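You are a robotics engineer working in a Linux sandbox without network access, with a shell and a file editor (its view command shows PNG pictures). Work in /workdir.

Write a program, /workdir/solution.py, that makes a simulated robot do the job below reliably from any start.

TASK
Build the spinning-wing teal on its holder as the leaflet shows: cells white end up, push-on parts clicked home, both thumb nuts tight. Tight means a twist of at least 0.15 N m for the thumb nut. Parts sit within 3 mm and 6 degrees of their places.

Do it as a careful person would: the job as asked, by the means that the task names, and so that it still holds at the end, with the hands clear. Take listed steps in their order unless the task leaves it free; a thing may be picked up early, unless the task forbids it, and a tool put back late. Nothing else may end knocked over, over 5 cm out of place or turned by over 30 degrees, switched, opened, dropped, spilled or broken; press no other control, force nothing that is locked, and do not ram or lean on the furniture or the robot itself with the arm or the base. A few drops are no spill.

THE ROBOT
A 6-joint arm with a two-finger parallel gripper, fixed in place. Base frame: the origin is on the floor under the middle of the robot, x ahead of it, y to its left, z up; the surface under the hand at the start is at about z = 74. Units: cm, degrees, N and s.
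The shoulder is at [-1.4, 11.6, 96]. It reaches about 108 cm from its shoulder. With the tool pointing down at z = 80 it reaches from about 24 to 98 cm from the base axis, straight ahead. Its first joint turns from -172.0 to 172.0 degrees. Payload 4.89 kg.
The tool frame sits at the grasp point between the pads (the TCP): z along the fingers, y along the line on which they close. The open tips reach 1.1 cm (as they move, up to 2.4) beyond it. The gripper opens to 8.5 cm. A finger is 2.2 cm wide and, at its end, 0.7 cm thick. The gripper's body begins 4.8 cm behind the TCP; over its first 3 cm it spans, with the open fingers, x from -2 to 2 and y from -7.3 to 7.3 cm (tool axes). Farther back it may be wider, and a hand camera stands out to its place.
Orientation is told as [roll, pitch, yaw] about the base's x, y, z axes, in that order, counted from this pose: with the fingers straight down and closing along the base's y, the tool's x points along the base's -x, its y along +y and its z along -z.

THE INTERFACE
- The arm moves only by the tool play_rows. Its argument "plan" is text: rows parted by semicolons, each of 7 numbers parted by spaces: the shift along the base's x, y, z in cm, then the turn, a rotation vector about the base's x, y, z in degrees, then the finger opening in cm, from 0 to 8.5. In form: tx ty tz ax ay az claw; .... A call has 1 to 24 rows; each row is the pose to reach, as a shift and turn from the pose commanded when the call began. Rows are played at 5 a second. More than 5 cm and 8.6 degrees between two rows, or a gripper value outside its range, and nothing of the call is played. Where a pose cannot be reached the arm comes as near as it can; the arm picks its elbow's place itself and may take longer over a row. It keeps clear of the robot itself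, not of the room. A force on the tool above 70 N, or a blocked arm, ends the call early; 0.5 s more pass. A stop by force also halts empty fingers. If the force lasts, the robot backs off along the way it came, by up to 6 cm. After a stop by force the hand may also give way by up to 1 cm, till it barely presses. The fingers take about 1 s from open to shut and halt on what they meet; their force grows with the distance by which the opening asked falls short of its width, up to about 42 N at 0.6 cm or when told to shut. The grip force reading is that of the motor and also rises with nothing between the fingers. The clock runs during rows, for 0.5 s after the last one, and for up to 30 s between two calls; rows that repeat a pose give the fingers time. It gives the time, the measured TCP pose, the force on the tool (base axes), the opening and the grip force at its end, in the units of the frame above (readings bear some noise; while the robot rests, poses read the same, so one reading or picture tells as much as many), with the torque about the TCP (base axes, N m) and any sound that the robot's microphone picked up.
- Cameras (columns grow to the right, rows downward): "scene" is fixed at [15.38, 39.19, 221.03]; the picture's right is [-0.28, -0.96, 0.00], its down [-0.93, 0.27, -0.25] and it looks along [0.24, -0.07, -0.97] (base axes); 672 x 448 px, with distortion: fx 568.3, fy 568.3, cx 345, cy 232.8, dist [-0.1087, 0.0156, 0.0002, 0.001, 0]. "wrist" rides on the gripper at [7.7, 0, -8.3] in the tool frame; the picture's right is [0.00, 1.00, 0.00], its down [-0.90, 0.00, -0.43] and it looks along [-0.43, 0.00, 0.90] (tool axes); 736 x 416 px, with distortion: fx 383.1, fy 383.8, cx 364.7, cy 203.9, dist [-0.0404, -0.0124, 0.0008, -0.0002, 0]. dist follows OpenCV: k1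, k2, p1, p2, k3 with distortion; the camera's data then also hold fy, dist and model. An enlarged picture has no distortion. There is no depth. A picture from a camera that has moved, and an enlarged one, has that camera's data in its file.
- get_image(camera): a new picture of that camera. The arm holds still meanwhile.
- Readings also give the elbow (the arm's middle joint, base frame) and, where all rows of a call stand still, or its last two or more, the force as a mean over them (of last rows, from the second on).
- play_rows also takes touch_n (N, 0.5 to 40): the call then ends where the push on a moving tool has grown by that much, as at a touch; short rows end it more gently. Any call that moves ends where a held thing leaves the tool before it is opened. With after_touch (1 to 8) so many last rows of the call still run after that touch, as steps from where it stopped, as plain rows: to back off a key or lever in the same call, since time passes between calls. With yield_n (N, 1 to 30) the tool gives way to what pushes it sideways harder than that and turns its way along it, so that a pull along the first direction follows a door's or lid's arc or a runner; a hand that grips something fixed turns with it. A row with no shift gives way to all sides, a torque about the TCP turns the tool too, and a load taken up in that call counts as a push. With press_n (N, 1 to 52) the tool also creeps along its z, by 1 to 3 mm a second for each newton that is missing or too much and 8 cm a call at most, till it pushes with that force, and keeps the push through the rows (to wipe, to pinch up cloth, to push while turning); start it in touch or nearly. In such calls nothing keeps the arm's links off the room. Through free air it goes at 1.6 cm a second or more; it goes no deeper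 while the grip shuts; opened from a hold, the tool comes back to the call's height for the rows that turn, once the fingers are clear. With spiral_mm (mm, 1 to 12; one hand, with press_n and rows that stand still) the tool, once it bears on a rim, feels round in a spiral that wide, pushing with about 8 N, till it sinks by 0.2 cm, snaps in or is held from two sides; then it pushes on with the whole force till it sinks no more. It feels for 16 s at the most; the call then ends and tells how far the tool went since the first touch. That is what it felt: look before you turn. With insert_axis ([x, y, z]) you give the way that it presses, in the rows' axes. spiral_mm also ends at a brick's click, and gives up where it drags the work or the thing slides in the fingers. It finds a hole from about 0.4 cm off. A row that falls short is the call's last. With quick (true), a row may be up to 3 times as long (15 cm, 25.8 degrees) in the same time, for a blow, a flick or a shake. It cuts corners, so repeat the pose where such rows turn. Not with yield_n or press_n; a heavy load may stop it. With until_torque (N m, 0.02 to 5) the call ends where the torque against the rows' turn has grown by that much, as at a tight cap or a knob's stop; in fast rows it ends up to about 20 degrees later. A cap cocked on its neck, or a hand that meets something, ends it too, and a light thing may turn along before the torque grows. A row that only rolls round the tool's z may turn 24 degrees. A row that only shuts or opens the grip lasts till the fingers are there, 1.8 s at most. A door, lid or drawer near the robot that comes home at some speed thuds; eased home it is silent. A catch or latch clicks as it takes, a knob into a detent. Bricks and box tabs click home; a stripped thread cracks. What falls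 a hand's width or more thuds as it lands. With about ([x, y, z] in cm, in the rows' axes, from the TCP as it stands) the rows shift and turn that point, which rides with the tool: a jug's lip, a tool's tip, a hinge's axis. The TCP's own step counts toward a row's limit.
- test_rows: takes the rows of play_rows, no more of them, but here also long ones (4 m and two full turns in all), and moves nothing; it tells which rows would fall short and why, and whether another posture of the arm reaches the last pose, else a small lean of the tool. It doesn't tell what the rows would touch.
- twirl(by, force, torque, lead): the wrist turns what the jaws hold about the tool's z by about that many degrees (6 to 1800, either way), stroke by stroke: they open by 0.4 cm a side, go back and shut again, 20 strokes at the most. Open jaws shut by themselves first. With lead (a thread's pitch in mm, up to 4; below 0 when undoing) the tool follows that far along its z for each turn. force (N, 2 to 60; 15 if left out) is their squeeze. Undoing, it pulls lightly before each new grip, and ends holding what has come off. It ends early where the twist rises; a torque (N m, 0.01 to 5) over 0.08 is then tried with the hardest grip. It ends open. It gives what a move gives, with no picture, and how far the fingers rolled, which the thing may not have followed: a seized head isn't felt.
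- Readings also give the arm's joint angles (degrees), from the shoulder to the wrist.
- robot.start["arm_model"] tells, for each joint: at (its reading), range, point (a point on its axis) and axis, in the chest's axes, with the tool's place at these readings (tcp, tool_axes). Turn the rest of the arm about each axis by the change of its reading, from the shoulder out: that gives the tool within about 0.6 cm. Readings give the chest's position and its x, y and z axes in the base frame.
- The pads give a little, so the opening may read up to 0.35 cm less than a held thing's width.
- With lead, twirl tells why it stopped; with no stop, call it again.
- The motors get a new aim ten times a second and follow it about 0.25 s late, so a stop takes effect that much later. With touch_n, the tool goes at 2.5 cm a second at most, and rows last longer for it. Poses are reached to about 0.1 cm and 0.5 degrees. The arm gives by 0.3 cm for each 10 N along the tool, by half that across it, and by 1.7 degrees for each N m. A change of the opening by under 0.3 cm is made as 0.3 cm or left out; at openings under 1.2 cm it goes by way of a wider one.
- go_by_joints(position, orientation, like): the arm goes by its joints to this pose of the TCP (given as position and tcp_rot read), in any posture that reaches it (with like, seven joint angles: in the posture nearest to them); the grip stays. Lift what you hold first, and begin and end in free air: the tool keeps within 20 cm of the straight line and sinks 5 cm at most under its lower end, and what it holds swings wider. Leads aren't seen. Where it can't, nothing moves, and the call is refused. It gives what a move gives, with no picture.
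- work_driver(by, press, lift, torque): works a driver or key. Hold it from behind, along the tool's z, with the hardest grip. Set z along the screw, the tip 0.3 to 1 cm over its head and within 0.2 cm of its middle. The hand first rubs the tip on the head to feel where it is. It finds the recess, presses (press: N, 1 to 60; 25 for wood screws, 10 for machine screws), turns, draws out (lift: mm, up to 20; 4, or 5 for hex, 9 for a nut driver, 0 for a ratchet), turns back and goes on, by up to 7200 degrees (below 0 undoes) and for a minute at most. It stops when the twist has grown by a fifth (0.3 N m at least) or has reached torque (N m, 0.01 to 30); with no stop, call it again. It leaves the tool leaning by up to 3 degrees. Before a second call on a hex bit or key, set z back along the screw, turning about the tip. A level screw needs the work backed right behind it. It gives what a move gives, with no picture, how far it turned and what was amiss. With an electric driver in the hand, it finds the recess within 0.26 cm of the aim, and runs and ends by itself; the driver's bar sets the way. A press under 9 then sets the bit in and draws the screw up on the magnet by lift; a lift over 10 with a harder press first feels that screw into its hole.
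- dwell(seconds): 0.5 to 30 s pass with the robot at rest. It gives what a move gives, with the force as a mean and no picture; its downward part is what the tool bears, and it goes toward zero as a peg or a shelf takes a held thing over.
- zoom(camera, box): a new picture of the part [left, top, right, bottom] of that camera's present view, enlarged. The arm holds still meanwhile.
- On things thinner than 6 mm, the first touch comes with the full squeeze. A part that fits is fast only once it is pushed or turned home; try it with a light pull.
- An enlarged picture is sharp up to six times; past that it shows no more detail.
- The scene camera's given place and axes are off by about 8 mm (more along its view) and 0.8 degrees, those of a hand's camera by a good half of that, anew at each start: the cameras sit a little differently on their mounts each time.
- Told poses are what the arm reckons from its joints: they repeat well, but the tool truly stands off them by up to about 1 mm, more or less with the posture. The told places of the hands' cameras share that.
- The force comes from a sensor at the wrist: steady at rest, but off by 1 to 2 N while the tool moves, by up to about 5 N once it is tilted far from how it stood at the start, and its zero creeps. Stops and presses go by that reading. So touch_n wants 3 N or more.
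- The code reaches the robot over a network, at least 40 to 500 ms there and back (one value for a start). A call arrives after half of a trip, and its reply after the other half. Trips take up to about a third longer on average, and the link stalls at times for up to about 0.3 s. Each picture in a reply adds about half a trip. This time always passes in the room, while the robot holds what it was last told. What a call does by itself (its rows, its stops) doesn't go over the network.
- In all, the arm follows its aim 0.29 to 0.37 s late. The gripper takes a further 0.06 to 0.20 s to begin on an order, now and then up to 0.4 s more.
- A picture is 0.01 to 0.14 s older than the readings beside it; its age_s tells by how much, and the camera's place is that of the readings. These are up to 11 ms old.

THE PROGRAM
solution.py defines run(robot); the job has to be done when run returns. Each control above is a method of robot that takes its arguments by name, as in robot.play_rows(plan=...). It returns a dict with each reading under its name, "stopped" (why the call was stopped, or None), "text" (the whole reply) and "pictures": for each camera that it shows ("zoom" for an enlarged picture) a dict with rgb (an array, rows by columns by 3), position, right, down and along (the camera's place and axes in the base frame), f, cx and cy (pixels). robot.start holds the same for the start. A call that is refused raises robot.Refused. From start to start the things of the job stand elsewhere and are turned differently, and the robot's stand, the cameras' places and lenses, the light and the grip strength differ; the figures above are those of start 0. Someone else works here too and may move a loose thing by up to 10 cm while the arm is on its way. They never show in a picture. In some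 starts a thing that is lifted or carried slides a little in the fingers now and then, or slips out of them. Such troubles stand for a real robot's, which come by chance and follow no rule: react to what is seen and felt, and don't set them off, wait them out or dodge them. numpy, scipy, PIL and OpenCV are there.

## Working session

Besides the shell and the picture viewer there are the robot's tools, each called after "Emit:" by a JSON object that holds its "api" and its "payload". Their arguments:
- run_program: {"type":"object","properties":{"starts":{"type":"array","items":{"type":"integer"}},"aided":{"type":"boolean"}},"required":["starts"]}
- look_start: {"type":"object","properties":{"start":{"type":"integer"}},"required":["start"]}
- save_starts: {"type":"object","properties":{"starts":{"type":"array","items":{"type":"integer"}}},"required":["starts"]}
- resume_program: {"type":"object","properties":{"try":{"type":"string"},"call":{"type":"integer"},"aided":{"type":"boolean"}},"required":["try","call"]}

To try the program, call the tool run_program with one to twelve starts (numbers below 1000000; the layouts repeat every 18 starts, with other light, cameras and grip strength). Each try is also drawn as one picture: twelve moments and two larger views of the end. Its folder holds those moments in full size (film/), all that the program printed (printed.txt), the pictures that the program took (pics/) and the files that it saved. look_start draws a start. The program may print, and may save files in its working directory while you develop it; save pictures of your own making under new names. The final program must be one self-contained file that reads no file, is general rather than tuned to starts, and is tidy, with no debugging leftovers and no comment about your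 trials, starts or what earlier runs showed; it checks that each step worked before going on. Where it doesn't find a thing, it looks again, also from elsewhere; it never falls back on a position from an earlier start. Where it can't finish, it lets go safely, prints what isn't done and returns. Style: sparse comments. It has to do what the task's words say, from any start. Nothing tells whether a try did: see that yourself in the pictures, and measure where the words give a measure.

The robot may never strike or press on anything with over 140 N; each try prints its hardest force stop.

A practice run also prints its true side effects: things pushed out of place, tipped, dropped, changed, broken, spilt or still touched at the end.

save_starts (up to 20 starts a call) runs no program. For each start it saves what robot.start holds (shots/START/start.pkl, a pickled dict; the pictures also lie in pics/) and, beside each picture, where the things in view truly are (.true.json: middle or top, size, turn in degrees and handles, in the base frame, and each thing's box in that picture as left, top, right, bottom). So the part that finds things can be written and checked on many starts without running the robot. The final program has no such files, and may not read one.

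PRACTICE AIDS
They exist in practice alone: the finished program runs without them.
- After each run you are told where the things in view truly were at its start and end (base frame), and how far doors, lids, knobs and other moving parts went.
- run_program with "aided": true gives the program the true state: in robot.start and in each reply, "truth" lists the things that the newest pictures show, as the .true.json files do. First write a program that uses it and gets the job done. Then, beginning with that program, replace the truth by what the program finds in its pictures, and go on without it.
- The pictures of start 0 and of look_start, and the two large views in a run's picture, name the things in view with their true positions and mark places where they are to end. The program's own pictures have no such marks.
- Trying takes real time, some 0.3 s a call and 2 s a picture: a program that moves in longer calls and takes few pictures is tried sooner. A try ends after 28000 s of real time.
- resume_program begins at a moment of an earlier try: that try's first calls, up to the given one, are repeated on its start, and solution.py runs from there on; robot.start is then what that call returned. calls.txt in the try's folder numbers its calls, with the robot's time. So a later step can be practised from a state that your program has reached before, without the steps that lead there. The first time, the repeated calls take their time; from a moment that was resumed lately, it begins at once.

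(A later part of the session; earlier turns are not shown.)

```bash
cd /workdir && cat dev/job.py
```

```text
from bench import *
from devlog import note, checkpoint  # dev

STEPS = [
    ('belly shell', 'belly', shift()),
    ('wing motor', 'motor', shift(1.4, 0, 1.4)),
    ('receiver', 'receiver', shift(-2.03, 0, 1.4)),
    ('front cell', 'cell', shift(-4.8, 0, 1.4)),
    ('rear cell', 'cell', shift(-7, 0, 1.4)),
    ('battery bridge', 'bridge', shift(-5.9, 0, 4.8)),
    ('tail', 'tail', shift(-10, 0, 3.05)),
    ('back shell', 'back', shift(-0.05, 0, 4)),
    ('front thumb nut', 'nut', shift(6.6, 0, 7.6)),
    ('rear thumb nut', 'nut', shift(-10, 0, 6.4)),
    ('head', 'head', shift(10.34, 0, 5.8)),
    ('right wing', 'wing', shift(1.4, -6.19, 4.01) @ turn('z', 90)),
    ('left wing', 'wing', shift(1.4, 6.19, 4.01) @ turn('z', -90)),
]

# How a part goes in: the part that it is aimed by, how far from its seat it first meets its place and how far a light
# touch may leave it, whether it clicks, where the finger tips can press on it and at what opening, and, for a part
# too long to feel round with, the offsets at which to try it.
Joint = namedtuple('Joint', 'mark entry stand clicks top gap nudges', defaults=[0.0, ()])
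SIDEWAYS = [shift(), shift(0, 0.1), shift(0, -0.1)]
JOINTS = {
    'belly': Joint(None, 0.96, 0.3, True, (1.4, 0, 2.25), 2.9),
    'motor': Joint('belly', 0.85, 0.3, True, (0, 0, 4.4)),
    'receiver': Joint('belly', 1.2, 0.3, True, (0, 0, 4.6)),
    'cell': Joint('belly', 1.6, 0.0, False, (0, 0, 3.43)),
    'bridge': Joint('belly', 0.85, 0.2, True, (0, 0, 1.11)),
    'tail': Joint('belly', 4.64, 0.65, False, (-2.2, 0, 0.9)),
    'back': Joint(None, 4.87, 0.9, False, (-0.3, 0, 6.38),
                  nudges=SIDEWAYS + [turn('z', 0.6), turn('z', -0.6), shift(0.1), shift(-0.1)]),
    'nut': Joint('belly', 1.3, 0.56, False, (0, 0, 1.51)),
    'head': Joint('back', 1.34, 0.5, True, (0.6, 0, 5.07)),
    'wing': Joint('motor', 1.5, 0.75, True, (-0.36, 0, 0.7), nudges=SIDEWAYS + [shift(0, 0, -0.1), shift(0, 0, 0.1)]),
}
TIGHT = 0.15


def way_in(part, seat):
    return seat[:3, 0] if part.kind.name == 'wing' else -seat[:3, 2]


class Job(Bench):
    def __init__(self, robot):
        super().__init__(Arm(robot), [Part(*step) for step in STEPS])
        self.faults = []

    def grips_for(self, part):
        """The grips in which the part can be put in its place, with the camera over the beak or the blade."""
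        seat, planner = self.duck @ part.seat, Planner(self.arm, [])
        side = -1 if part.kind.name == 'wing' else 1
        return [g for g in part.kind.final_grips if planner.near_enough(seat, g) and side * g.tool[0, 0] > 0]

    def clear_site(self):
        """Moves aside the parts that the growing teal would put out of reach."""
        for n, part in enumerate(self.parts[1:], 1):
            planned = [(p.shape, self.duck @ p.seat) for p in self.parts[:n]]
            for _ in range(8):
                if part.pose is None:
                    self.refind(part)
                later = Planner(self.arm, self.obstacles(*self.parts[:n + 1]) + planned)
                if in_the_open(part.shape, part.pose, planned, 0.8) and self.way(later, part):
                    break
                note('clear', part.name)  # dev
                self.move(part, planned)

    def measure_belly(self):
        """Measures how the belly shell has come to sit on the holder, with the hand empty."""
        belly, views = self.parts[0], []
        for lean in (0, 24):
            self.overlook(apply(self.duck, (-1, 0, 4)), 30, lean)
            views.append(self.look(None, belly))
        pose, score = fit(belly.shape, self.duck, views, (0.2, 0.2, 0.05, 0.15, 0.15, 2), (0.3,) + FINE)
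        for view in views:  # dev
            note('belly', score, inv(self.duck) @ pose, view=view, items=[(belly.shape, pose)])  # dev
        if score < 0.4:
            raise Trouble('the belly shell does not sit on its holder')
        self.duck = pose
        for part in self.parts:
            if part.built:
                part.pose = pose @ part.seat

    def seat_of(self, part, view):
        """The part's seat, measured from what is already built."""
        mark = next((p for p in self.parts if p.kind.name == JOINTS[part.kind.name].mark), None)
        if mark:
            pose, score = fit(mark.shape, self.duck @ mark.seat, [view], (0.15, 0.15, 0.04, 0.1, 0.1, 0.3), FINE[1:])
            note('mark', score, inv(self.duck @ mark.seat) @ pose, view=view, items=[(mark.shape, pose), (part.shape, view.tool @ self.grasp)])  # dev
            if score > 0.4:
                return pose @ inv(mark.seat) @ part.seat
        return self.duck @ part.seat

    def left(self, seat):
        """How far the held part is from its seat, along the way it goes in."""
        return (seat[:3, 3] - (self.arm.pose @ self.grasp)[:3, 3]) @ way_in(self.held, seat)

    def aside(self, seat):
        """How far the held part is off the line on which it goes in."""
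        off = seat[:3, 3] - (self.arm.pose @ self.grasp)[:3, 3]
        return np.linalg.norm(np.cross(off, way_in(self.held, seat)))

    def align(self, part, nudge):
        """Brings the held part just before its seat, and tells where that is; None if it needs a new grip."""
        arm, entry = self.arm, JOINTS[part.kind.name].entry

        def before(distance):
            return shift(*-distance * way_in(part, seat)) @ seat @ inv(self.grasp)

        seat = self.duck @ part.seat
        self.travel(before(entry + 1.5))
        arm.sync()
        view = self.look(np.vstack([around(part.shape, arm.pose @ self.grasp, 0.7), around(part.shape, seat, 2.0)]))
        if not self.see_held(view):
            return None
        seat = self.seat_of(part, view) @ nudge
        arm.line(before(entry + 0.5), 0.5)
        return seat

    def push(self, way, distance, force):
        """Moves along way till the push has grown to force; the arm's own give is allowed for."""
        beyond = shift(*(distance + 0.04 * force + 0.1) * way) @ self.arm.pose
        self.arm.line(beyond, 0.25 if force < 8 else 0.12, touch_n=force)

    def stuck(self, seat):
        return self.left(seat) > JOINTS[self.held.kind.name].stand + 0.25

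    def feel_round(self, seat):
        """Finds the held part's place by a spiral, and sets the part straight again."""
        arm = self.arm
        arm.play([arm.aim] * 3, press_n=14, spiral_mm=4, insert_axis=[float(k) for k in way_in(self.held, seat)])
        note('spiral', inv(seat) @ arm.pose @ self.grasp, arm.force, arm.reply.get('heard'), arm.reply['stopped'])  # dev
        arm.line(shift(*(arm.pose @ self.grasp - seat)[:3, 3]) @ seat @ inv(self.grasp), 0.3)

    def enter(self, part):
        """Guides the held part in as far as a light push takes it, and tells where its seat is; None if it won't go."""
        nudges, wing = JOINTS[part.kind.name].nudges, part.kind.name == 'wing'
        for nudge in nudges or [shift()] * 2:
            seat = self.align(part, nudge)
            if seat is None:
                break
            for force in {'back': (5,), 'wing': (5, 9)}.get(part.kind.name, (5, 14)):
                if self.stuck(seat):
                    self.push(way_in(part, seat), self.left(seat) - wing * (0.45 + 0.04 * force), force)
                    note('touch', inv(seat) @ self.arm.pose @ self.grasp, force, self.arm.force, self.arm.reply.get('heard'))  # dev
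            if self.stuck(seat) and not nudges:
                self.feel_round(seat)
            if not self.stuck(seat) and self.aside(seat) < 0.55:
                return seat
            self.pull_out(seat)
        return None

    def pull_out(self, seat):
        clear = JOINTS[self.held.kind.name].entry + 1.5 - self.left(seat)
        self.arm.line(shift(*-clear * way_in(self.held, seat)) @ self.arm.pose, 0.3)

    def press(self, part, force):
        """Presses on the part with the finger tips, and tells how far above its seat it stands then."""
        arm, joint = self.arm, JOINTS[part.kind.name]
        T = self.duck @ shift(*apply(part.seat, joint.top)) @ turn('x', 180) @ shift(0, 0, -tip_reach(joint.gap))
        self.travel(backed(T, joint.entry + 2.5))
        arm.jaws(joint.gap)
        self.push(-UP, joint.entry + 2.5, 5)
        self.push(-UP, max(0.0, arm.pose[2, 3] - T[2, 3]), force)
        height = arm.pose[2, 3] - T[2, 3]
        note('press', inv(T) @ arm.pose, arm.force, arm.reply.get('heard'))  # dev
        arm.line(backed(T, 4), 1.0)
        arm.sync()
        return height

    def push_home(self, part, seat, clicks):
        """Pushes the held part ever harder till it has clicked, if it has a catch."""
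        arm = self.arm
        for force in (24, 32) if JOINTS[part.kind.name].clicks else ():
            if arm.clicks == clicks or self.left(seat) > 0.2:
                self.push(way_in(part, seat), max(0.0, self.left(seat)), force)
                note('push', force, inv(seat) @ arm.pose @ self.grasp, arm.force, arm.reply.get('heard'))  # dev
                arm.line(arm.pose, 0.3, rest=0)

    def ease_home(self, wing, seat, clicks):
        """Creeps on with the held wing till it clicks: a knock on its axle can unlatch the motor."""
        arm, way, start = self.arm, way_in(wing, seat), self.arm.pose
        for depth in np.arange(0.07, self.left(seat) + 0.6, 0.07):
            if arm.clicks > clicks or abs(arm.force @ way) > 14:
                break
            arm.play([shift(*depth * way) @ start] * 2)
        note('eased', inv(seat) @ arm.pose @ self.grasp, arm.force, arm.reply.get('heard'))  # dev

    def insert(self, part):
        """Puts the held part in its place, pushes it home and lets go, or else sets it down for a new try."""
        arm, joint, clicks, wing = self.arm, JOINTS[part.kind.name], self.arm.clicks, part.kind.name == 'wing'
        seat = self.enter(part)
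        if seat is None:
            return self.set_aside()
        (self.ease_home if wing else self.push_home)(part, seat, clicks)
        seated, part.tries = self.left(seat) < 0.25, part.tries + 1
        home = seated and (arm.clicks > clicks or not joint.clicks)
        if not home and part.tries < 3 and (wing or part.kind.twin is not None and seated):
            self.pull_out(seat)
            if wing:
                return self.insert(part)
            self.grasp = self.grasp @ part.kind.twin
            return self.set_aside()
        self.let_go()
        self.fasten(part, seat, home)

    def fasten(self, part, seat, home):
        """Presses or screws home a part that stands in its place, and sees that it is there."""
        arm, joint, clicks, wing = self.arm, JOINTS[part.kind.name], self.arm.clicks, part.kind.name == 'wing'
        part.pose, part.last = seat, seat[:3, 3]
        if not (home or wing or part.kind.name == 'nut'):
            forces = 34 if joint.clicks else 10, 34
            home = any(self.press(part, force) < 0.25 or arm.clicks > clicks for force in forces)
        if not self.is_there(part):
            part.pose = None
            return
        if part.kind.name == 'nut':
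            home = self.run_down(part) or self.run_down(part)
            if home and not self.tighten(part):
                self.faults.append(f'the {part.name} was not felt to be tight')
        if not (home or wing):
            raise Trouble(f'the {part.name} is not home')
        part.built = True

    def is_there(self, part):
        pose = raised(part.pose, JOINTS['nut'].stand * (part.kind.name == 'nut'))
        view = self.look(around(part.shape, pose, 1.0), part)
        _, score = fit(part.shape, pose, [view], (0.1, 0.1, 0.2, 1, 1, 1), (0.3,) + FINE)
        note('placed', part.name, score, inv(pose) @ _, view=view, items=[(part.shape, _)])  # dev
        return score > 0.3

    def run_down(self, nut):
        """Spins the nut down its stud with the shut finger tips on its top: the shell leaves no room to turn a grip.

        True if it has come down."""
        arm, joint = self.arm, JOINTS['nut']
        top = apply(nut.pose, joint.top) + tip_reach(0) * UP
        height, stalls = joint.stand + 0.2, 0
        arm.jaws(0)
        for _ in range(16):
            arm.line(arm.rolled(top + (height + 0.4) * UP, -UP, arm.posture(arm.aim)[1]), 1.0, rest=0)
            arm.roll(-160 - arm.posture(arm.aim)[1])
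            self.push(-UP, 0.6, 4)
            before = arm.pose[2, 3] - top[2]
            for _ in range(2):
                arm.roll(160, 2, press_n=8 + 4 * stalls)
            arm.line(raised(arm.aim, 0.8), 0.4, rest=2)
            arm.sync()
            note('spun', before, arm.pose[2, 3] - top[2])  # dev
            if height - before < 0.04:
                stalls += 1
                if before < 0.12 or stalls > 3:
                    break
            height = before
        arm.line(raised(arm.aim, 3), 1.5, rest=0)
        arm.roll(-arm.posture(arm.aim)[1])
        return height < 0.25

    def twist_on(self, nut):
        """The twist with which the nut resists the hand."""
        arm = self.arm
        return (arm.torque + np.cross((arm.pose - nut.pose)[:3, 3], arm.force) / 100)[2]

    def tighten(self, nut):
        """Turns the nut in short strokes, gripped off the pads' middle to clear the shell; True once it is tight."""
        arm, aside, firm = self.arm, 0.5 * np.sign(nut.seat[0, 3]), 0

        def at(angle, height=0.5):
            return nut.pose @ turn('z', -angle) @ shift(aside, 0, height + tip_reach(2.4)) @ turn('x', 180)

        arm.follow([arm.aim, at(-20, 3.0)], 3.0)
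        arm.sync()
        arm.line(at(-20), 0.3, touch_n=6)
        zeros = [self.twist_on(nut)]
        for _ in range(10):
            arm.jaws(0)
            twists = []
            for angle in range(-16, 21, 4):
                arm.play([at(angle)])
                twists.append(self.twist_on(nut) - np.median(zeros))
                if twists[-1] > 1.5 * TIGHT:
                    break
            note('tight', np.array(twists), zeros[-1], arm.reply['grip_force'], arm.force, arm.reply.get('heard'))  # dev
            arm.jaws(3.0)
            zeros.append(self.twist_on(nut))
            firm += max(twists) > 1.2 * TIGHT
            if firm == 2:
                break
            arm.line(at(-20), rest=2)
        arm.line(raised(arm.aim, 5), 1.0)
        arm.sync()
        return firm > 0

    def recover(self):
        """Backs away from what the arm has met, frees the hand and looks at the table anew."""
        self.shunned.append(self.arm.pose[:2, 3])
        self.arm.line(raised(self.arm.aim, 5), 1.0)
        if self.held:
            self.set_aside()
        self.survey()

    def catches_out(self):
        return sum(JOINTS[p.kind.name].clicks for p in self.parts if p.built) - self.arm.clicks + self.arm.pops

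    def secure(self, *kinds):
        """Presses on these kinds of part in turn while a catch is out. A press on a wing's hub reaches the motor."""
        for kind in kinds:
            for part in self.parts:
                if part.kind.name == kind and self.catches_out() > 0:
                    self.press(part, 18 if kind == 'wing' else 34)

    def has_fallen_in(self, part):
        stand = JOINTS[part.kind.name].stand
        return part.kind.distance(part.pose, raised(self.duck @ part.seat, stand / 2)) < 0.35 + stand / 2

    def prepare(self, part):
        if part is self.parts[0]:
            self.clear_site()
        elif part.kind.name in ('motor', 'back'):
            self.secure(*('bridge', 'receiver', 'motor') * (part.kind.name == 'back'))
            self.measure_belly()

    def mount(self, part):
        stopped = prepared = False
        prepared = self.held is part  # dev
        for _ in range(8):
            try:
                if stopped:
                    stopped = False
                    self.recover()
                if not prepared:
                    self.prepare(part)
                    prepared = True
                checkpoint(self, part.name)  # dev
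                if part.pose is None:
                    self.refind(part)
                if self.has_fallen_in(part):
                    note('FELL IN', part.name)  # dev
                    self.fasten(part, self.duck @ part.seat, False)
                else:
                    if self.held is not part:  # dev
                        self.take(part)  # dedent
                    checkpoint(self, part.name + ' held')  # dev
                    self.insert(part)
            except Slipped:
                note('SLIPPED', self.held.name, self.arm.pose, self.arm.reply['stopped'], self.arm.reply.get('heard'))  # dev
                self.lose()
            except Stopped:
                note('STOPPED', self.arm.pose, self.arm.reply['stopped'])  # dev
                if len(self.shunned) > 2:
                    raise
                stopped = True
            if part.built:
                return
        raise Trouble(f'the {part.name} could not be put in its place')

    def build(self):
        if self.duck is None:  # dev
            self.survey()  # dedent
            self.duck = self.holder.pose @ shift(2.2, 0, 4)  # dedent
            checkpoint(self, 'survey')  # dev
        for part in self.parts:
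            part.grips = self.grips_for(part)
        for part in self.parts:
            if not part.built:  # dev
                self.mount(part)  # dedent
        self.secure('wing', 'head', 'back')
        note('clicks', self.arm.clicks, self.arm.pops, self.catches_out())  # dev
        checkpoint(self, 'end')  # dev
        if self.catches_out() > 0:
            self.faults.append('a push-on part was not heard to click home')

    def withdraw(self):
        """Lets go safely of what the hand still holds, and takes the hand clear."""
        arm = self.arm
        with suppress(Trouble, arm.robot.Refused):
            if self.held:
                self.set_aside()
        with suppress(Trouble, arm.robot.Refused):
            if self.held:
                arm.line(raised(arm.aim, TABLE - arm.aim[2, 3]), 0.4, touch_n=5)
                self.let_go()
        arm.holding = 0.0
        with suppress(arm.robot.Refused):
            arm.line(arm.in_reach(raised(arm.aim, max(2.0, 104 - arm.aim[2, 3]))))

    def work(self):
        try:
            self.build()
        except Exception as trouble:
            note('TROUBLE', trouble)  # dev
            if not isinstance(trouble, Trouble): import traceback; open('exc.txt', 'w').write(traceback.format_exc())  # dev
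            self.faults.append(str(trouble))
        self.withdraw()
        missing = [p.name for p in self.parts if not p.built]
        if missing:
            self.faults.append('not in place: ' + ', '.join(missing))
        print('Not done: ' + '; '.join(self.faults) if self.faults else 'The teal is built.')


def run(robot):
    Job(robot).work()
```

```bash
cd /workdir && cat dev/see.py dev/kinds.py; cat /tmp/e.py /tmp/f.py dev/rebuilt.py
```

```text
from parts import *
note = lambda *a: None  # dev

# Ranges of lightness, red to green and blue to green, as log ratios to the table's own colour.
COLOURS = {
    'table': ((-0.5, 0.15), (-0.04, 0.04), (-0.09, 0.03)),
    'pale': ((-0.4, 0.8), (-0.16, 0.07), (0.06, 0.3)),
    'paper': ((-0.9, 0.4), (-0.06, 0.09), (0.045, 0.25)),
    'white': ((-0.2, 0.9), (-0.18, 0.06), (0.055, 0.36)),
    'blue': ((-2.4, -0.4), (-1.2, -0.12), (0.28, 1.2)),
    'black': ((-2.8, -0.75), (-0.1, 0.12), (-0.3, 0.26)),
    'dark': ((-2.8, -0.55), (-0.1, 0.18), (-0.45, 0.26)),
    'brown': ((-1.5, -0.35), (0.01, 0.17), (-0.3, 0.1)),
    'rust': ((-1.7, -0.55), (0.38, 0.8), (-0.95, -0.12)),
    'red': ((-1.1, -0.05), (0.6, 1.4), (-0.6, 0.2)),
    'orange': ((-0.9, 0.1), (0.3, 0.66), (-1.5, -0.18)),
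    'yellow': ((-1.1, 0.2), (0.0, 0.26), (-1.8, -0.38)),
    'green': ((-0.8, 0.0), (-1.2, -0.33), (-0.35, 0.05)),
    'olive': ((-1.9, -0.35), (-0.36, -0.09), (-0.6, 0.02)),
}
ROUGH, FINE = (0.7, 0.45, 0.3, 0.2, 0.12), (0.2, 0.12, 0.08, 0.05, 0.05)
Item = namedtuple('Item', 'shape pose slack carried', defaults=[False])


def first(pair):
    return pair[0]


def radians(slack):
    return np.r_[slack[:3], np.radians(slack[3:])]


def measure(view, shape, pose, reach):
    """Edge points, how far (cm) the picture's edges lie from them, the way that tells, and how clear they are."""
    step = np.clip(0.8 * reach, 0.1, 0.3) * (1.6 if np.ptp(shape.vertices, axis=0).max() > 12 else 1)
    P, uv, normal, weight, scale = view.outline(shape, pose, step)
    if len(P) == 0:
        return P, weight, P, weight, weight, reach
    reach = max(reach, 1.8 / np.median(scale))
    offset, strength = view.edges_near(uv, normal, reach * np.median(scale))
    W, C = apply(pose, P), view.camera
    depth = (W - C[:3, 3]) @ C[:3, 2]
    way = np.column_stack([normal, -((uv - view.centre) * normal).sum(1) / view.f]) @ C[:3, :3].T
    return W, offset * depth / view.f, way, weight, np.clip((strength - 0.012) / 0.04, 0, 1), reach


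def adjust(items, views, reaches, mount_slack=None):
    """Moves the items, and the camera's mount if it has slack, till their edges lie on those in the views.

    A slack tells how far a pose may be off, in cm and degrees, in base axes or, for carried items, tool axes.
    Returns the poses, the share of each item's edges that was found, and the mount."""
    slack = np.concatenate([radians(i.slack) for i in items] + [radians(mount_slack or [1e-4] * 6)])
    pivots = [shift(*apply(i.pose, i.shape.middle)) for i in items]
    x, mount = np.zeros(len(slack)), views[0].mount
    poses, scores = [i.pose for i in items], []
    for reach in reaches:
        rows, scores = [], []
        for n, (item, pose) in enumerate(zip(items, poses)):
            found = total = 0.0
            for view in views:
                frame = view.tool if item.carried else np.eye(4)
                W, d, way, weight, clear, width = measure(view, item.shape, frame @ pose, reach)
                J, C = np.zeros((len(W), len(x))), view.camera
                a, b = way @ frame[:3, :3], way @ C[:3, :3]
                lever = apply(inv(frame), W) - apply(pose, item.shape.middle)
                J[:, 6 * n:6 * n + 6] = np.hstack([a, np.cross(lever, a)])
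                J[:, -6:] = -np.hstack([b, np.cross(apply(inv(C), W), b)])
                trust = weight * clear * 25 / (25 + weight.sum()) / (width / 3) ** 2
                rows.append((J, d, trust, np.full(len(d), width / 2.5)))
                found, total = found + weight @ (clear * (abs(d) < 0.6 * width)), total + weight.sum()
            scores.append(found / (total + 3))
        J, d, trust, width = (np.concatenate(c) for c in zip(*rows))
        step = np.zeros(len(x))
        for soft in (2.0, 1.4, 1.0, 1.0):
            w = trust / (1 + ((d - J @ step) / (soft * width)) ** 2) ** 2
            step = np.linalg.solve(J.T @ (w[:, None] * J) + np.diag(slack ** -2), J.T @ (w * d) - x / slack ** 2)
        x += step
        poses = [c @ twist(x[6 * n:6 * n + 6]) @ inv(c) @ i.pose for n, (i, c) in enumerate(zip(items, pivots))]
        for view in views if mount_slack else []:
            view.mount = mount @ twist(x[-6:])
    return poses, scores, views[0].mount


def fit(shape, pose, views, slack, reaches=FINE, carried=False):
    poses, scores, _ = adjust([Item(shape, pose, slack, carried)], views, reaches)
    return poses[0], scores[0]


def scan(shape, pose, view, spans, carried=False):
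    """The pose, on a grid of these spans (cm, degrees) round the given one, that best meets the view's edges."""
    frame = view.tool if carried else np.eye(4)
    P, _, normal, weight, scale = view.outline(shape, frame @ pose, 0.2)
    if len(P) < 10:
        return pose
    keep = np.random.default_rng(0).choice(len(P), 220, p=weight / weight.sum())
    middle = apply(pose, shape.middle)
    P, normal, spans = apply(pose, P[keep]) - middle, normal[keep] @ [1, 1j], radians(spans)
    sizes = spans * np.repeat([1, np.linalg.norm(P, axis=1).mean()], 3)
    grain = max(0.02, 0.8 / np.median(scale), (np.prod(2 * sizes[sizes > 0]) / 6000) ** (1 / (sizes > 0).sum()))
    grid = np.stack(np.meshgrid(*[np.linspace(-s, s, 2 * int(k / grain + 0.5) + 1) * (k > grain / 2)
                                  for s, k in zip(spans, sizes)]), -1).reshape(-1, 6)
    moved = P @ Rotation.from_rotvec(grid[:, 3:]).as_matrix().transpose(0, 2, 1) + grid[:, None, :3] + middle
    met = view.at(view.grain(0.35 * grain * np.median(scale)), apply(frame, moved)) @ np.conj(normal) ** 2
    return shift(*middle) @ twist(grid[met.real.argmax()]) @ shift(*-middle) @ pose


def fill(canvas, uv, value):
    corners = cv2.convexHull(np.round(np.clip(uv, -4000, 4000) * 8).astype(np.int32))
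    cv2.fillConvexPoly(canvas, corners, value, shift=3)


def likelier(shape, pose, other, view):
    """Near 1 if the corners of an orange part's outline are cut as at pose, and near -1 if as at the other pose."""
    ways = ring(0, 0, 0, 1, 120)[:, :2]
    A, B = (view.project(apply(T, shape.vertices)) for T in (pose, other))
    mask, rim = np.zeros(view.rgb.shape[:2], np.uint8), np.ones((15, 15), np.uint8)
    fill(mask, A, 1)
    warm, inner, outer = view.tone[..., 0] / view.tone[..., 2], cv2.erode(mask, rim) > 0, cv2.dilate(mask, rim) > 0
    if not inner.any():
        return 0.0
    level = (np.percentile(warm[inner], 10) + np.median(warm[outer & (mask == 0)])) / 2
    seen, a, b = ((P @ ways.T).max(0, initial=-1e4) for P in (np.argwhere(outer & (warm > level))[:, ::-1], A, B))
    corner = A[(A @ ways.T).argmax(0)] - A.mean(0)
    terms = np.column_stack([(a - b) / 2, np.ones(len(a)), ways, ways * corner[:, :1], ways * corner[:, 1:]])
    return np.linalg.lstsq(terms, seen - (a + b) / 2, rcond=None)[0][0]


class Colours:
    """Where each colour shows in a view, less what the hand and known things cover.

    The table's tint, if not given, is taken from the picture round middle."""

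    def __init__(self, view, middle, tint=None):
        self.view, self.free, self.maps = view, np.ones(view.rgb.shape[:2], np.float32), {}
        self.cover(*view.blockers[0], 5)
        x = np.log(cv2.GaussianBlur(view.rgb.astype(np.float32), (0, 0), 0.8) + 12)
        x = np.dstack([x.mean(2), x[..., 0] - x[..., 1], x[..., 2] - x[..., 1]])
        v, u = (k.ravel() for k in np.mgrid[2:view.size[1]:6, 2:view.size[0]:6])
        away = np.linalg.norm((view.on_plane(np.column_stack([u, v]), TABLE)[:, :2] - middle) / [1, 2.4], axis=1)
        away[self.free[v, u] == 0] = np.inf
        table = x[v, u][away <= max(19.0, np.percentile(away, 15))]
        table = table[table[:, 0] > np.median(table[:, 0]) - 0.2]
        self.tint = np.median(table, axis=0) if tint is None else tint
        self.logs = x - self.tint

    def __getitem__(self, paint):
        if paint not in self.maps:
            low, high = np.array(COLOURS[paint], np.float32).T
            outside = np.maximum(low - self.logs, self.logs - high) / np.float32([0.15, 0.03, 0.03])
            self.maps[paint] = np.clip(1 - outside, 0, 1).prod(2) * self.free
        return self.maps[paint]

    def cover(self, shape, pose, margin=1, paints=None):
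        mask = np.zeros(self.free.shape, np.uint8)
        for solid in (s for s in shape.solids if paints is None or s.paint in paints):
            fill(mask, self.view.project(apply(pose, solid.points)), 1)
        self.free[cv2.dilate(mask, np.ones((2 * margin + 1,) * 2, np.uint8)) > 0] = 0
        self.maps = {paint: shows * self.free for paint, shows in self.maps.items()}

    def scale(self, p):
        return self.view.f / np.linalg.norm(p - self.view.camera[:3, 3])

    def patches(self, paint, radius):
        """How much a patch of this paint and about this radius (pixels) stands out at each pixel."""
        return cv2.GaussianBlur(self[paint], (0, 0), 0.6 * radius) - 0.8 * cv2.blur(self[paint], (int(4 * radius),) * 2)

    def spots(self, paint, radius, count):
        """The pixels where a patch of this paint and about this radius (cm) stands out most."""
        r = radius * self.scale(self.view.on_plane(self.view.centre, TABLE))
        level = self.patches(paint, r)
        v, u = np.nonzero((level == cv2.dilate(level, np.ones((int(2 * r) + 1,) * 2, np.uint8))) & (level > 0.12))
        return np.column_stack([u, v])[np.argsort(-level[v, u])[:count]]

    def odds(self, paint, radius):
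        """The log odds at each pixel that it shows a thing of this paint and radius (pixels), not its surroundings."""
        usual = np.clip(cv2.blur(self[paint], (int(5 * radius),) * 2), 0.1, 0.8)
        return (self[paint] * np.log(0.8 / usual) + (1 - self[paint]) * np.log(0.2 / (1 - usual))) * self.free

    def match(self, shape, pose, reach):
        """Slides the shape's painted likeness over the view; the best score, and the pose that gives it."""
        view, eye = self.view, apply(inv(pose), self.view.camera[:3, 3])
        layers = [(s.points, s.paint) for s in sorted(shape.solids, key=lambda s: -np.linalg.norm(s.middle - eye))]
        layers += [(pts, paint) for pts, paint, normal in shape.patches if (eye - pts[0]) @ normal > 0]
        layers = [(view.project(apply(pose, pts)), paint) for pts, paint in layers]
        painted = np.vstack([uv for uv, paint in layers if paint] or [uv for uv, _ in layers])
        middle = apply(pose, shape.middle)
        scale = self.scale(middle)
        rim, reach = int(0.5 * scale) + 2, int(reach * scale) + 1
        low, high = np.floor(painted.min(0)).astype(int) - rim, np.ceil(painted.max(0)).astype(int) + rim
        if (high - low).max() > 1200:
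            return 0.0, pose
        names, labels = [None] + shape.paints, np.zeros((high - low)[::-1], np.uint8)
        for uv, paint in layers:
            fill(labels, uv - low, names.index(paint) + 1)
        around = (cv2.dilate(np.uint8(labels > 1), np.ones((2 * rim - 1,) * 2, np.uint8)) > 0) & (labels == 0)

        def mean(image, mask):
            window = cv2.warpAffine(image, np.float32([[1, 0, reach - low[0]], [0, 1, reach - low[1]]]),
                                    tuple(int(k) for k in high - low + 2 * reach), flags=cv2.INTER_NEAREST)
            return cv2.matchTemplate(window, np.float32(mask), cv2.TM_CCORR) / max(mask.sum(), 1)

        areas = np.array([(labels == k + 2).sum() for k in range(len(shape.paints))])
        level = sum(w * mean(self[paint], labels == k + 2)
                    for k, (paint, w) in enumerate(zip(shape.paints, areas ** 0.5 / max(1, (areas ** 0.5).sum()))))
        level = level - 0.6 * mean(self[shape.paints[areas.argmax()]], around)
        _, score, _, at = cv2.minMaxLoc(level)
        return score, shift(*view.on_plane(view.project(middle) + at - reach, middle[2]) - middle) @ pose


def resting(shape, attitude, x=0.0, y=0.0):
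    """The pose of the shape on the table, turned and lifted by attitude, with its middle over x, y."""
    middle, low = apply(attitude, shape.middle), (shape.vertices @ attitude[2, :3]).min()
    return shift(x - middle[0], y - middle[1], TABLE - low) @ attitude


def spun(shape, pose, yaw):
    about = shift(*apply(pose, shape.middle))
    return about @ turn('z', yaw) @ inv(about) @ pose


def candidates(kind, colours, rests):
    """Likely poses of this kind of part in one view, with their scores."""
    shape, out = kind.shape, []
    for paint, uv in [(paint, uv) for paint in kind.marks for uv in colours.spots(paint, kind.spot, 5)]:
        marks = [s.middle for s in shape.solids if s.paint == paint]
        marks += [p[0].mean(0) for p in shape.patches if p[1] == paint]
        for rest in rests:
            tried = []
            for yaw in [0] if kind.round and abs(rest[2, 2]) > 0.9 else range(0, 360, 15):
                pose = resting(shape, turn('z', yaw) @ rest)
                mark = apply(pose, np.mean(marks, axis=0))
                pose = shift(*colours.view.on_plane(uv, mark[2]) - mark) @ pose
                tried.append(colours.match(shape, pose, 0.7 * kind.spot + 0.6))
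            out.append(max(tried, key=first))
    return [t for t in out if t[0] > 0.3]


def search(kind, colours, rests, together=False):
    """A score from 0 to 1 for the best pose of this kind of part in one view or all together, and that pose."""
    shape, best = kind.shape, (0.0, None)
    found = sorted(((*t, c) for c in colours for t in candidates(kind, c, rests)), key=first, reverse=True)
    for rough, start, c in found[:4 + 2 * len(rests)]:
        for end in (0, 180) if rough > 0.8 * best[0] else ():
            score, pose = c.match(shape, spun(shape, start, end), 1.5)
            if score > 0.75 * rough:
                span = 0.3 * kind.spot + 0.3
                pose = scan(shape, pose, c.view, (span, span, 0, 0, 0, 14))
                judges = colours if together else [c]
                pose, edges = fit(shape, pose, [j.view for j in judges], kind.slack, ROUGH[2 - together:])
                score = max(0.0, np.mean([j.match(shape, pose, 0.1)[0] for j in judges]))
                best = max(best, (score ** 0.35 * edges ** 0.65, pose), key=first)
    return best


def peaks(kind, colours, near, reach):
    """The paints and points, on the table or above it, at which the views agree on one of this kind's colours."""
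    across, out = np.linspace(-reach, reach, 61), []
    grid = np.stack(np.meshgrid(near[0] + across, near[1] + across, TABLE + np.arange(0.5, 14, 0.5)), -1)
    for paint in kind.shape.paints:
        level = sum(c.view.at(c.patches(paint, kind.spot * c.scale(near)), grid) for c in colours)
        top = (level == maximum_filter(level, (int(60 / reach) + 1,) * 2 + (7,))) & (level > 0.2)
        out += [(paint, p) for p in grid[top][np.argsort(-level[top])[:4]]]
    return out


def tumble(kind, colours, near, reach):
    """Poses in any attitude and at any height that explain the colours near a point, the likeliest first."""
    shape, rng, found, rows = kind.shape, np.random.default_rng(0), [], np.arange(24)
    odds = [(c.view, paint, c.odds(paint, kind.spot * c.scale(near))) for c in colours for paint in shape.paints]

    def likeness(R, t):
        total = 0
        for view, paint, image in odds:
            P, N = (shape.dots[paint][0] - shape.middle) @ R.swapaxes(-1, -2) + t[..., None, :], shape.dots[paint][1]
            facing = (unit(view.camera[:3, 3] - t)[..., None, :] @ R)[..., 0, :] @ N.T
            total = total + (np.maximum(facing, 0) * view.at(image, P)).sum(-1)
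        return total - 1e3 * (t[..., 2] + (R[..., 2, :] @ (shape.skin[::8] - shape.middle).T).min(-1) < TABLE - 0.6)

    for paint, point in peaks(kind, colours, near, reach):
        R = Rotation.random(1200, rng).as_matrix()
        t = point - (R @ (rng.choice(shape.dots[paint][0], len(R)) - shape.middle)[..., None])[..., 0]
        keep = np.argsort(-likeness(R, t))[rows]
        R, t = R[keep], t[keep]
        for spread in np.geomspace(0.4, 0.05, 14):
            steps = spread * rng.normal(size=(len(rows), 16, 6)) * np.linspace(0, 1, 16)[:, None]
            R = Rotation.from_rotvec(steps[..., 3:].reshape(-1, 3)).as_matrix().reshape(-1, 16, 3, 3) @ R[:, None]
            t = t[:, None] + steps[..., :3] * kind.spot
            level = likeness(R, t)
            R, t = R[rows, level.argmax(1)], t[rows, level.argmax(1)]
        found += zip(level.max(1), R, t)
    return [placed(R, t - R @ shape.middle) for level, R, t in sorted(found, key=first, reverse=True) if level > 0]


def search_anyhow(kind, colours, near, reach, guesses, others):
    """As search, for a part that may lie on the other things, though not inside them, or in an odd way."""
    shape, tried, best = kind.shape, [], (0.0, None)
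    for pose in guesses + tumble(kind, colours, near, reach):
        if len(tried) < 14 and all(kind.distance(pose, other) > 0.2 + 0.2 * shape.radius for other in tried):
            tried.append(pose)
            pose, edges = fit(shape, pose, [c.view for c in colours], (1, 1, 1, 15, 15, 15), ROUGH[1:] + FINE[2:])
            score = max(0.0, np.mean([c.match(shape, pose, 0.1)[0] for c in colours]))
            note('try', score, edges, pose)  # dev
            if not any(other.within(apply(inv(at) @ pose, [shape.middle]), -0.35) for other, at in others):
                best = max(best, (score ** 0.35 * edges ** 0.65, pose), key=first)
    return best


def find_leaflet(colours, holder):
    """The pose of the leaflet's foot, where paper meets table somewhere behind the holder."""
    sheet = [(0.36 * z, y, z) for y in np.linspace(-20.5, 20.5, 22) for z in (0.3, 0.9)]
    sheet += [(0.36 * z, y, z) for y in (-20.5, 20.5) for z in range(2, 8)]
    beside = [(x, y, 0) for y in np.linspace(-20.5, 20.5, 22) for x in (-0.5, -1.1)]
    beside += [(0.36 * z, y, z) for y in (-23, 23) for z in range(2, 8)]
    grid = np.stack(np.meshgrid(np.arange(10, 32, 0.5), np.arange(-20, 20, 1.0), 0), -1).reshape(-1, 3) + holder[:3, 3]
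    best = (0.0, None)
    for yaw in range(-16, 17, 2):
        P = apply(turn('z', yaw), sheet + beside) + grid[:, None]
        shows = sum(c.view.at(c['paper'] - 0.5 * c.free, P) for c in colours)
        level = np.clip(shows, -0.5, 0.5) @ np.repeat([1, -1], len(sheet)) / len(sheet)
        best = max(best, (level.max(), shift(*grid[level.argmax()]) @ turn('z', yaw)), key=first)
    return best
from see import *

# A hold is a place to pinch a part: the point between the pads, the line on which they close,
# the width there, the room to leave on each side, and how far the tips may go past the point.
Hold = namedtuple('Hold', 'point across width room depths')
# A canted grip turns the part in closing, and so ends as the grip given by square.
Grip = namedtuple('Grip', 'tool width room cost square', defaults=[None])
X, Y, Z = (1, 0, 0), (0, 1, 0), (0, 0, 1)
UPRIGHT, OVER = shift(), turn('x', 180)
ON_X, ON_Y = [turn('y', 90), turn('y', -90)], [turn('x', 90), turn('x', -90)]
ON_BEAK = [turn('x', roll) @ turn('y', 26) for roll in (10, -10)]
FLAT, LEANING = (1.5, 1.5, 0.07, 0.3, 0.3, 20), (1.5, 1.5, 0.15, 4, 4, 20)
SNUG, LOOSE = (0.3, 0.05, 0.05, 1, 4, 1), (0.3, 0.15, 0.15, 4, 5, 4)


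class Kind:
    """What is known of one kind of part.

    marks and spot: the colours that show it up, and their patches' radius. rests: the ways it can lie, of which
    the first `usual` are looked for first. alike: turns that leave it the same. twin: a turn that only a close
    look tells. lean: how far the tool may lean when it puts the part in. slack and play: how far off it may be
    on the table and in the fingers."""

    def __init__(self, name, shape, marks, spot, rests, holds=(), usual=1, alike=(), twin=None, lean=0, slack=FLAT,
                 play=SNUG):
        self.name, self.shape, self.marks, self.spot = name, shape, marks.split(), spot
        self.rests, self.usual, self.holds, self.lean = rests, rests[:usual], holds, lean
        self.alike, self.round, self.twin = [UPRIGHT, *alike], len(alike) > 4, twin
        self.slack, self.play = slack, np.array(play)
        self.looks = [r for r in rests if twin is None or r is not OVER]

    def distance(self, A, B):
        """How far any point of the part at one pose is from its like at the other, along an axis."""
        return min(abs(apply(A @ S - B, self.shape.vertices)).max() for S in self.alike)

    def settled(self, pose):
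        """The part on the table in the rest that is nearest to pose, or turned as at pose if none is near."""
        rests = [rest @ S for rest in self.rests if not rest[2, 3] for S in self.alike]
        rest = max(rests, key=lambda rest: rest[2, :3] @ pose[2, :3])
        return resting(self.shape, rest if rest[2, :3] @ pose[2, :3] > 0.7 else placed(pose[:3, :3], (0, 0, 0)))

    def grip(self, hold, angle, flip, depth, side=0.0):
        """The tool's pose in the part's frame; at angle 0 it comes from above."""
        y = -np.array(hold.across) * flip
        z = apply(turn(hold.across, angle), -UP if abs(y[2]) < 0.5 else (-1, 0, 0))
        tool = placed(np.column_stack([np.cross(y, z), y, z]), hold.point)
        cost = 8 * abs(side) + 12 * (hold.depths[0] - depth) + 25 * self.holds.index(hold)
        return Grip(tool @ shift(side, 0, depth - tip_reach(hold.width)), hold.width, hold.room, cost)

    @cached_property
    def grips(self):
        return [self.grip(hold, angle, flip, depth, side) for hold in self.holds for angle in range(0, 360, 9)
                for flip in (1, -1) for depth in hold.depths for side in (0, 0.6, -0.6)]

    @cached_property
    def spare_grips(self):
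        """Shallow and canted grips, for a part that lies in a narrow place."""
        out = []
        for hold, angle, flip, less in product(self.holds, range(0, 360, 9), (1, -1), (0, 0.3, 0.65, 1.0)):
            grip = self.grip(hold, angle, flip, hold.depths[-1] - less)._replace(room=0.22)
            pads = shift(0, 0, tip_reach(hold.width) - 0.35)
            if self.shape.within(apply(grip.tool @ pads, [(0, 0, 0)]), 0.0):
                out += [grip] * (less > 0)
                out += [Grip(grip.tool @ pads @ turn('x', cant) @ inv(pads), hold.width, 0.55, grip.cost + 40, grip)
                        for cant in (-22, 22)]
        return out

    @cached_property
    def final_grips(self):
        hold = self.holds[0]
        return [self.grip(hold, angle, flip, hold.depths[0] - 0.011 * abs(angle))
                for angle in range(-self.lean, self.lean + 1, 5) for flip in (1, -1)]


ROUND = [turn('z', a) for a in range(15, 360, 15)]
HALF = [turn('z', 180)]
KINDS = {k.name: k for k in (
    Kind('holder', holder_shape(), 'olive', 4.0, [UPRIGHT]),
    Kind('wing', wing_shape(), 'green', 1.6, [shift(0, 0, 1.23), turn('y', -2.2)],
         [Hold((-1.4, 0, 0), Y, 1.6, 0.5, (0.55,))]),
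    Kind('belly', belly_shape(), 'dark', 4.0, [UPRIGHT], [Hold((1.4, 0, 1.9), Y, 3.5, 0.25, (0.36,))], lean=20),
    Kind('back', back_shape(), 'brown', 5.0, [UPRIGHT], [Hold((-0.3, 0, 5.7), Y, 2.22, 0.7, (0.62,))], lean=30),
    Kind('motor', motor_shape(), 'red', 1.5, [UPRIGHT, *ON_X],
         [Hold((0, 0, 3.8), Y, 2.8, 0.6, (0.6, 0.35)), Hold((0.83, 0, 3.3), X, 4.46, 0.6, (0.8, 0.5)),
          Hold((1.4, 0, 0.6), Y, 2.78, 0.6, (0.6, 0.35))], lean=10),
    Kind('head', head_shape(), 'rust', 2.0, [*ON_Y, UPRIGHT, *ON_BEAK],
         [Hold((0.87, 0, 3.4), Y, 3.35, 0.7, (0.9,)), Hold((2.15, 0, 2.9), X, 7.75, 0.37, (1.0, 0.6)),
          Hold((0.7, 0, 2.64), Z, 5.28, 0.6, (1.0, 0.6))], usual=2, slack=LEANING, play=LOOSE),
    Kind('receiver', receiver_shape(), 'orange', 1.6, [ON_X[0], UPRIGHT, ON_Y[0], OVER],
         [Hold((0, 0, 3.6), Y, 2.8, 0.6, (0.9, 0.45, 0.25)), Hold((0, 0, 3.4), X, 1.2, 0.6, (0.9, 0.45)),
          Hold((0, 0, 1.0), Y, 2.8, 0.6, (0.9, 0.45, 0.25)), Hold((0, 0, 2.3), Z, 4.6, 0.6, (0.4, 0.25))],
         alike=HALF, twin=shift(0, 0, 4.6) @ OVER),
    Kind('bridge', bridge_shape(), 'yellow', 2.0, [UPRIGHT, OVER, *ON_X],
         [Hold((0, 0, 0.6), Y, 6.19, 0.5, (0.42, 0.25)), Hold((0, 0, 0.6), X, 3.6, 0.6, (0.42, 0.25))],
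         alike=HALF, twin=shift(0, 0, 1.11) @ OVER),
    Kind('cell', cell_shape(), 'white blue', 0.9, [UPRIGHT, ON_X[0], OVER],
         [Hold((0, 0, 2.85), Y, 1.65, 0.5, (0.6, 0.35)), Hold((0, 0, 1.7), Y, 1.62, 0.5, (0.9, 0.45)),
          Hold((0, 0, 0.6), Y, 1.62, 0.5, (0.35,)), Hold((0, 0, 1.71), Z, 3.43, 0.5, (0.5, 0.25))], alike=ROUND),
    Kind('tail', tail_shape(), 'dark', 1.8, [UPRIGHT, *ON_Y],
         [Hold((-2.2, 0, 0.55), Y, 2.61, 0.5, (0.25,)), Hold((-2.45, 0, 0.55), X, 6.7, 0.6, (0.35, 0.2))]),
    Kind('nut', nut_shape(), 'black', 1.3, [UPRIGHT, OVER, ON_X[0]],
         [Hold((0, 0, 0.96), Y, 2.4, 0.5, (0.5, 0.3))], alike=ROUND),
)}
import sys; sys.path.insert(0,'/workdir/dev')
from rebuilt import *
for s,ks in ((164,(72,76,80)),(159,(59,63,67))):
    j,V=rebuilt('043',s,10); h=j.parts[10]; print('leaf',devlog.show(j.leaflet))
    for k in ks:
        h.pose=None; sc,pose=search(h.kind,j.colours(V[k:k+2],V[k].on_plane(V[k].centre,75)[:2]),h.kind.looks,True); h.pose=pose
        P=Planner(j.arm,j.obstacles(h)); w=j.way(P,h); T=w[0]@w[1].tool
        print(k,'%.2f'%sc,devlog.show(pose),'up in part',pose[2,:3].round(2),'| grip',w[1].width,'tilt %.0f'%tilt(T),'new',devlog.show(w[2]),w[2][2,:3].round(2))
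    pickle.dump((pose,),open(f'/tmp/head{s}.pkl','wb'))
    ways=P.ranked(h.kind,pose,h.kind.grips)
    for nm,ps in (('seen',pose),('planned',w[2])):
        ways=P.ranked(h.kind,ps,h.kind.grips); U=resting(h.shape,UPRIGHT)
        ok=[(p,g) for p,g in ways if above_table(U@g.tool,g.width)]
        print(nm,len(ways),len(ok),[(round(tilt(p@g.tool)),int(P.clear(h.kind,p,g))) for p,g in ok])
import sys; sys.path.insert(0,'/workdir/dev')
from rebuilt import *
U=[]
for f in glob.glob('/workdir/runs/034_*/notes.txt')+glob.glob('/workdir/runs/04[12]_*/notes.txt'):
    for l in open(f,errors='ignore'):
        m=re.search(r' inspect head (0\.[789]\d) <(.*?)\|(.*?)>',l)
        if m:
            T=P4(list(map(float,m.group(2).split())),list(map(float,m.group(3).split())))
            if abs(T[2,1])>0.9: U.append([T[2,0],T[2,2],T[2,3]-74])
U=np.array(U); print(len(U),np.percentile(U,[10,50,90],axis=0).round(3))
j,V=rebuilt('043',159,11)
for k in range(10,50):
    v=V[k]; c=v.on_plane(v.centre,81)[:2]
    if np.linalg.norm(c-j.duck[:2,3])<6 and v.camera[2,3]>100:
        b,sb=fit(j.parts[0].shape,j.duck,[v],(0.2,0.2,0.05,0.15,0.15,2),(0.3,)+FINE); m,sm=fit(j.parts[1].shape,b@j.parts[1].seat,[v],(0.2,0.2,0.05,0.5,0.5,3),(0.3,)+FINE)
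        print(k,'belly %.2f'%sb,devlog.show(b),'motor %.2f'%sm,devlog.show(inv(b@j.parts[1].seat)@m))
w=j.parts[11]; seat=j.duck@w.seat
for k in (115,124):
    v=V[k]; v.blockers=[(hand_shape(2.6),v.tool)]+j.others(w)
    for sl,re_ in (((0.1,0.1,0.2,1,1,1),(0.3,)+FINE),((0.15,0.15,0.2,2,2,2),(0.45,0.3)+FINE)):
        p,s=fit(w.shape,seat,[v],sl,re_); print(k,'%.2f'%s,devlog.show(inv(seat)@p))
"""offline state from a built run's pictures"""
import sys; sys.path.insert(0,'/workdir/dev')
from load import *
def rebuilt(run,s,built):
    j=M(s%18); j.survey(); j.duck=j.holder.pose@shift(2.2,0,4); V=[]
    for f in sorted(glob.glob(f'/workdir/runs/{run}_start{s}/pics/*zoom*.png'),key=lambda p:int(re.search(r'pics/(\d+)',p).group(1))):
        pic=json.load(open(f[:-3]+'json')); pic['rgb']=cv2.imread(f)[:,:,::-1].copy()
        told=placed(Rotation.from_matrix(np.column_stack([pic['right'],pic['down'],pic['along']])).as_matrix(),pic['position'])
        tool=told@inv(MOUNT); tool[:3,3]-=(0.1,0.1,0.04); V.append(View(pic,tool,MOUNT,[(hand_shape(8.5),tool)]))
    items=[Item(j.holder.shape,j.holder.pose,(2,2,0.1,0.15,0.15,5)),Item(hand_shape(8.5),shift(),[0.005]*6,True)]
    poses,sc,mount=adjust(items,V[6:10],(1.2,1.0,0.8)+ROUGH+FINE,(0.6,0.6,0.8,0.7,0.7,0.7)); print('calib',np.round(sc,2),devlog.show(poses[0]))
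    for v in V: v.mount=mount
    j.holder.pose=poses[0]; j.duck=poses[0]@shift(2.2,0,4); j.leaflet=None; j.leaflet=find_leaflet(j.colours(V[:6]),j.holder.pose)[1]
    grid=np.stack(np.meshgrid(np.arange(30,76,2.0),np.arange(-20,62,2.0),TABLE),-1).reshape(-1,3)
    P=grid[:,None]+np.vstack([ring(0,0,0,r,12) for r in (0.5,3,5.5)]); C=[Colours(v,j.holder.pose[:2,3]) for v in V[:6]]
    j.tint=np.median([c.tint for c in C],axis=0); j.bare=grid[(np.max([c.view.at(c['table'],P) for c in C],axis=0)>0.4).mean(1)>0.93,:2]
    for p in j.parts: p.grips=j.grips_for(p)
    for p in j.parts[:built]: p.pose,p.built=j.duck@p.seat,True
    return j,V
```

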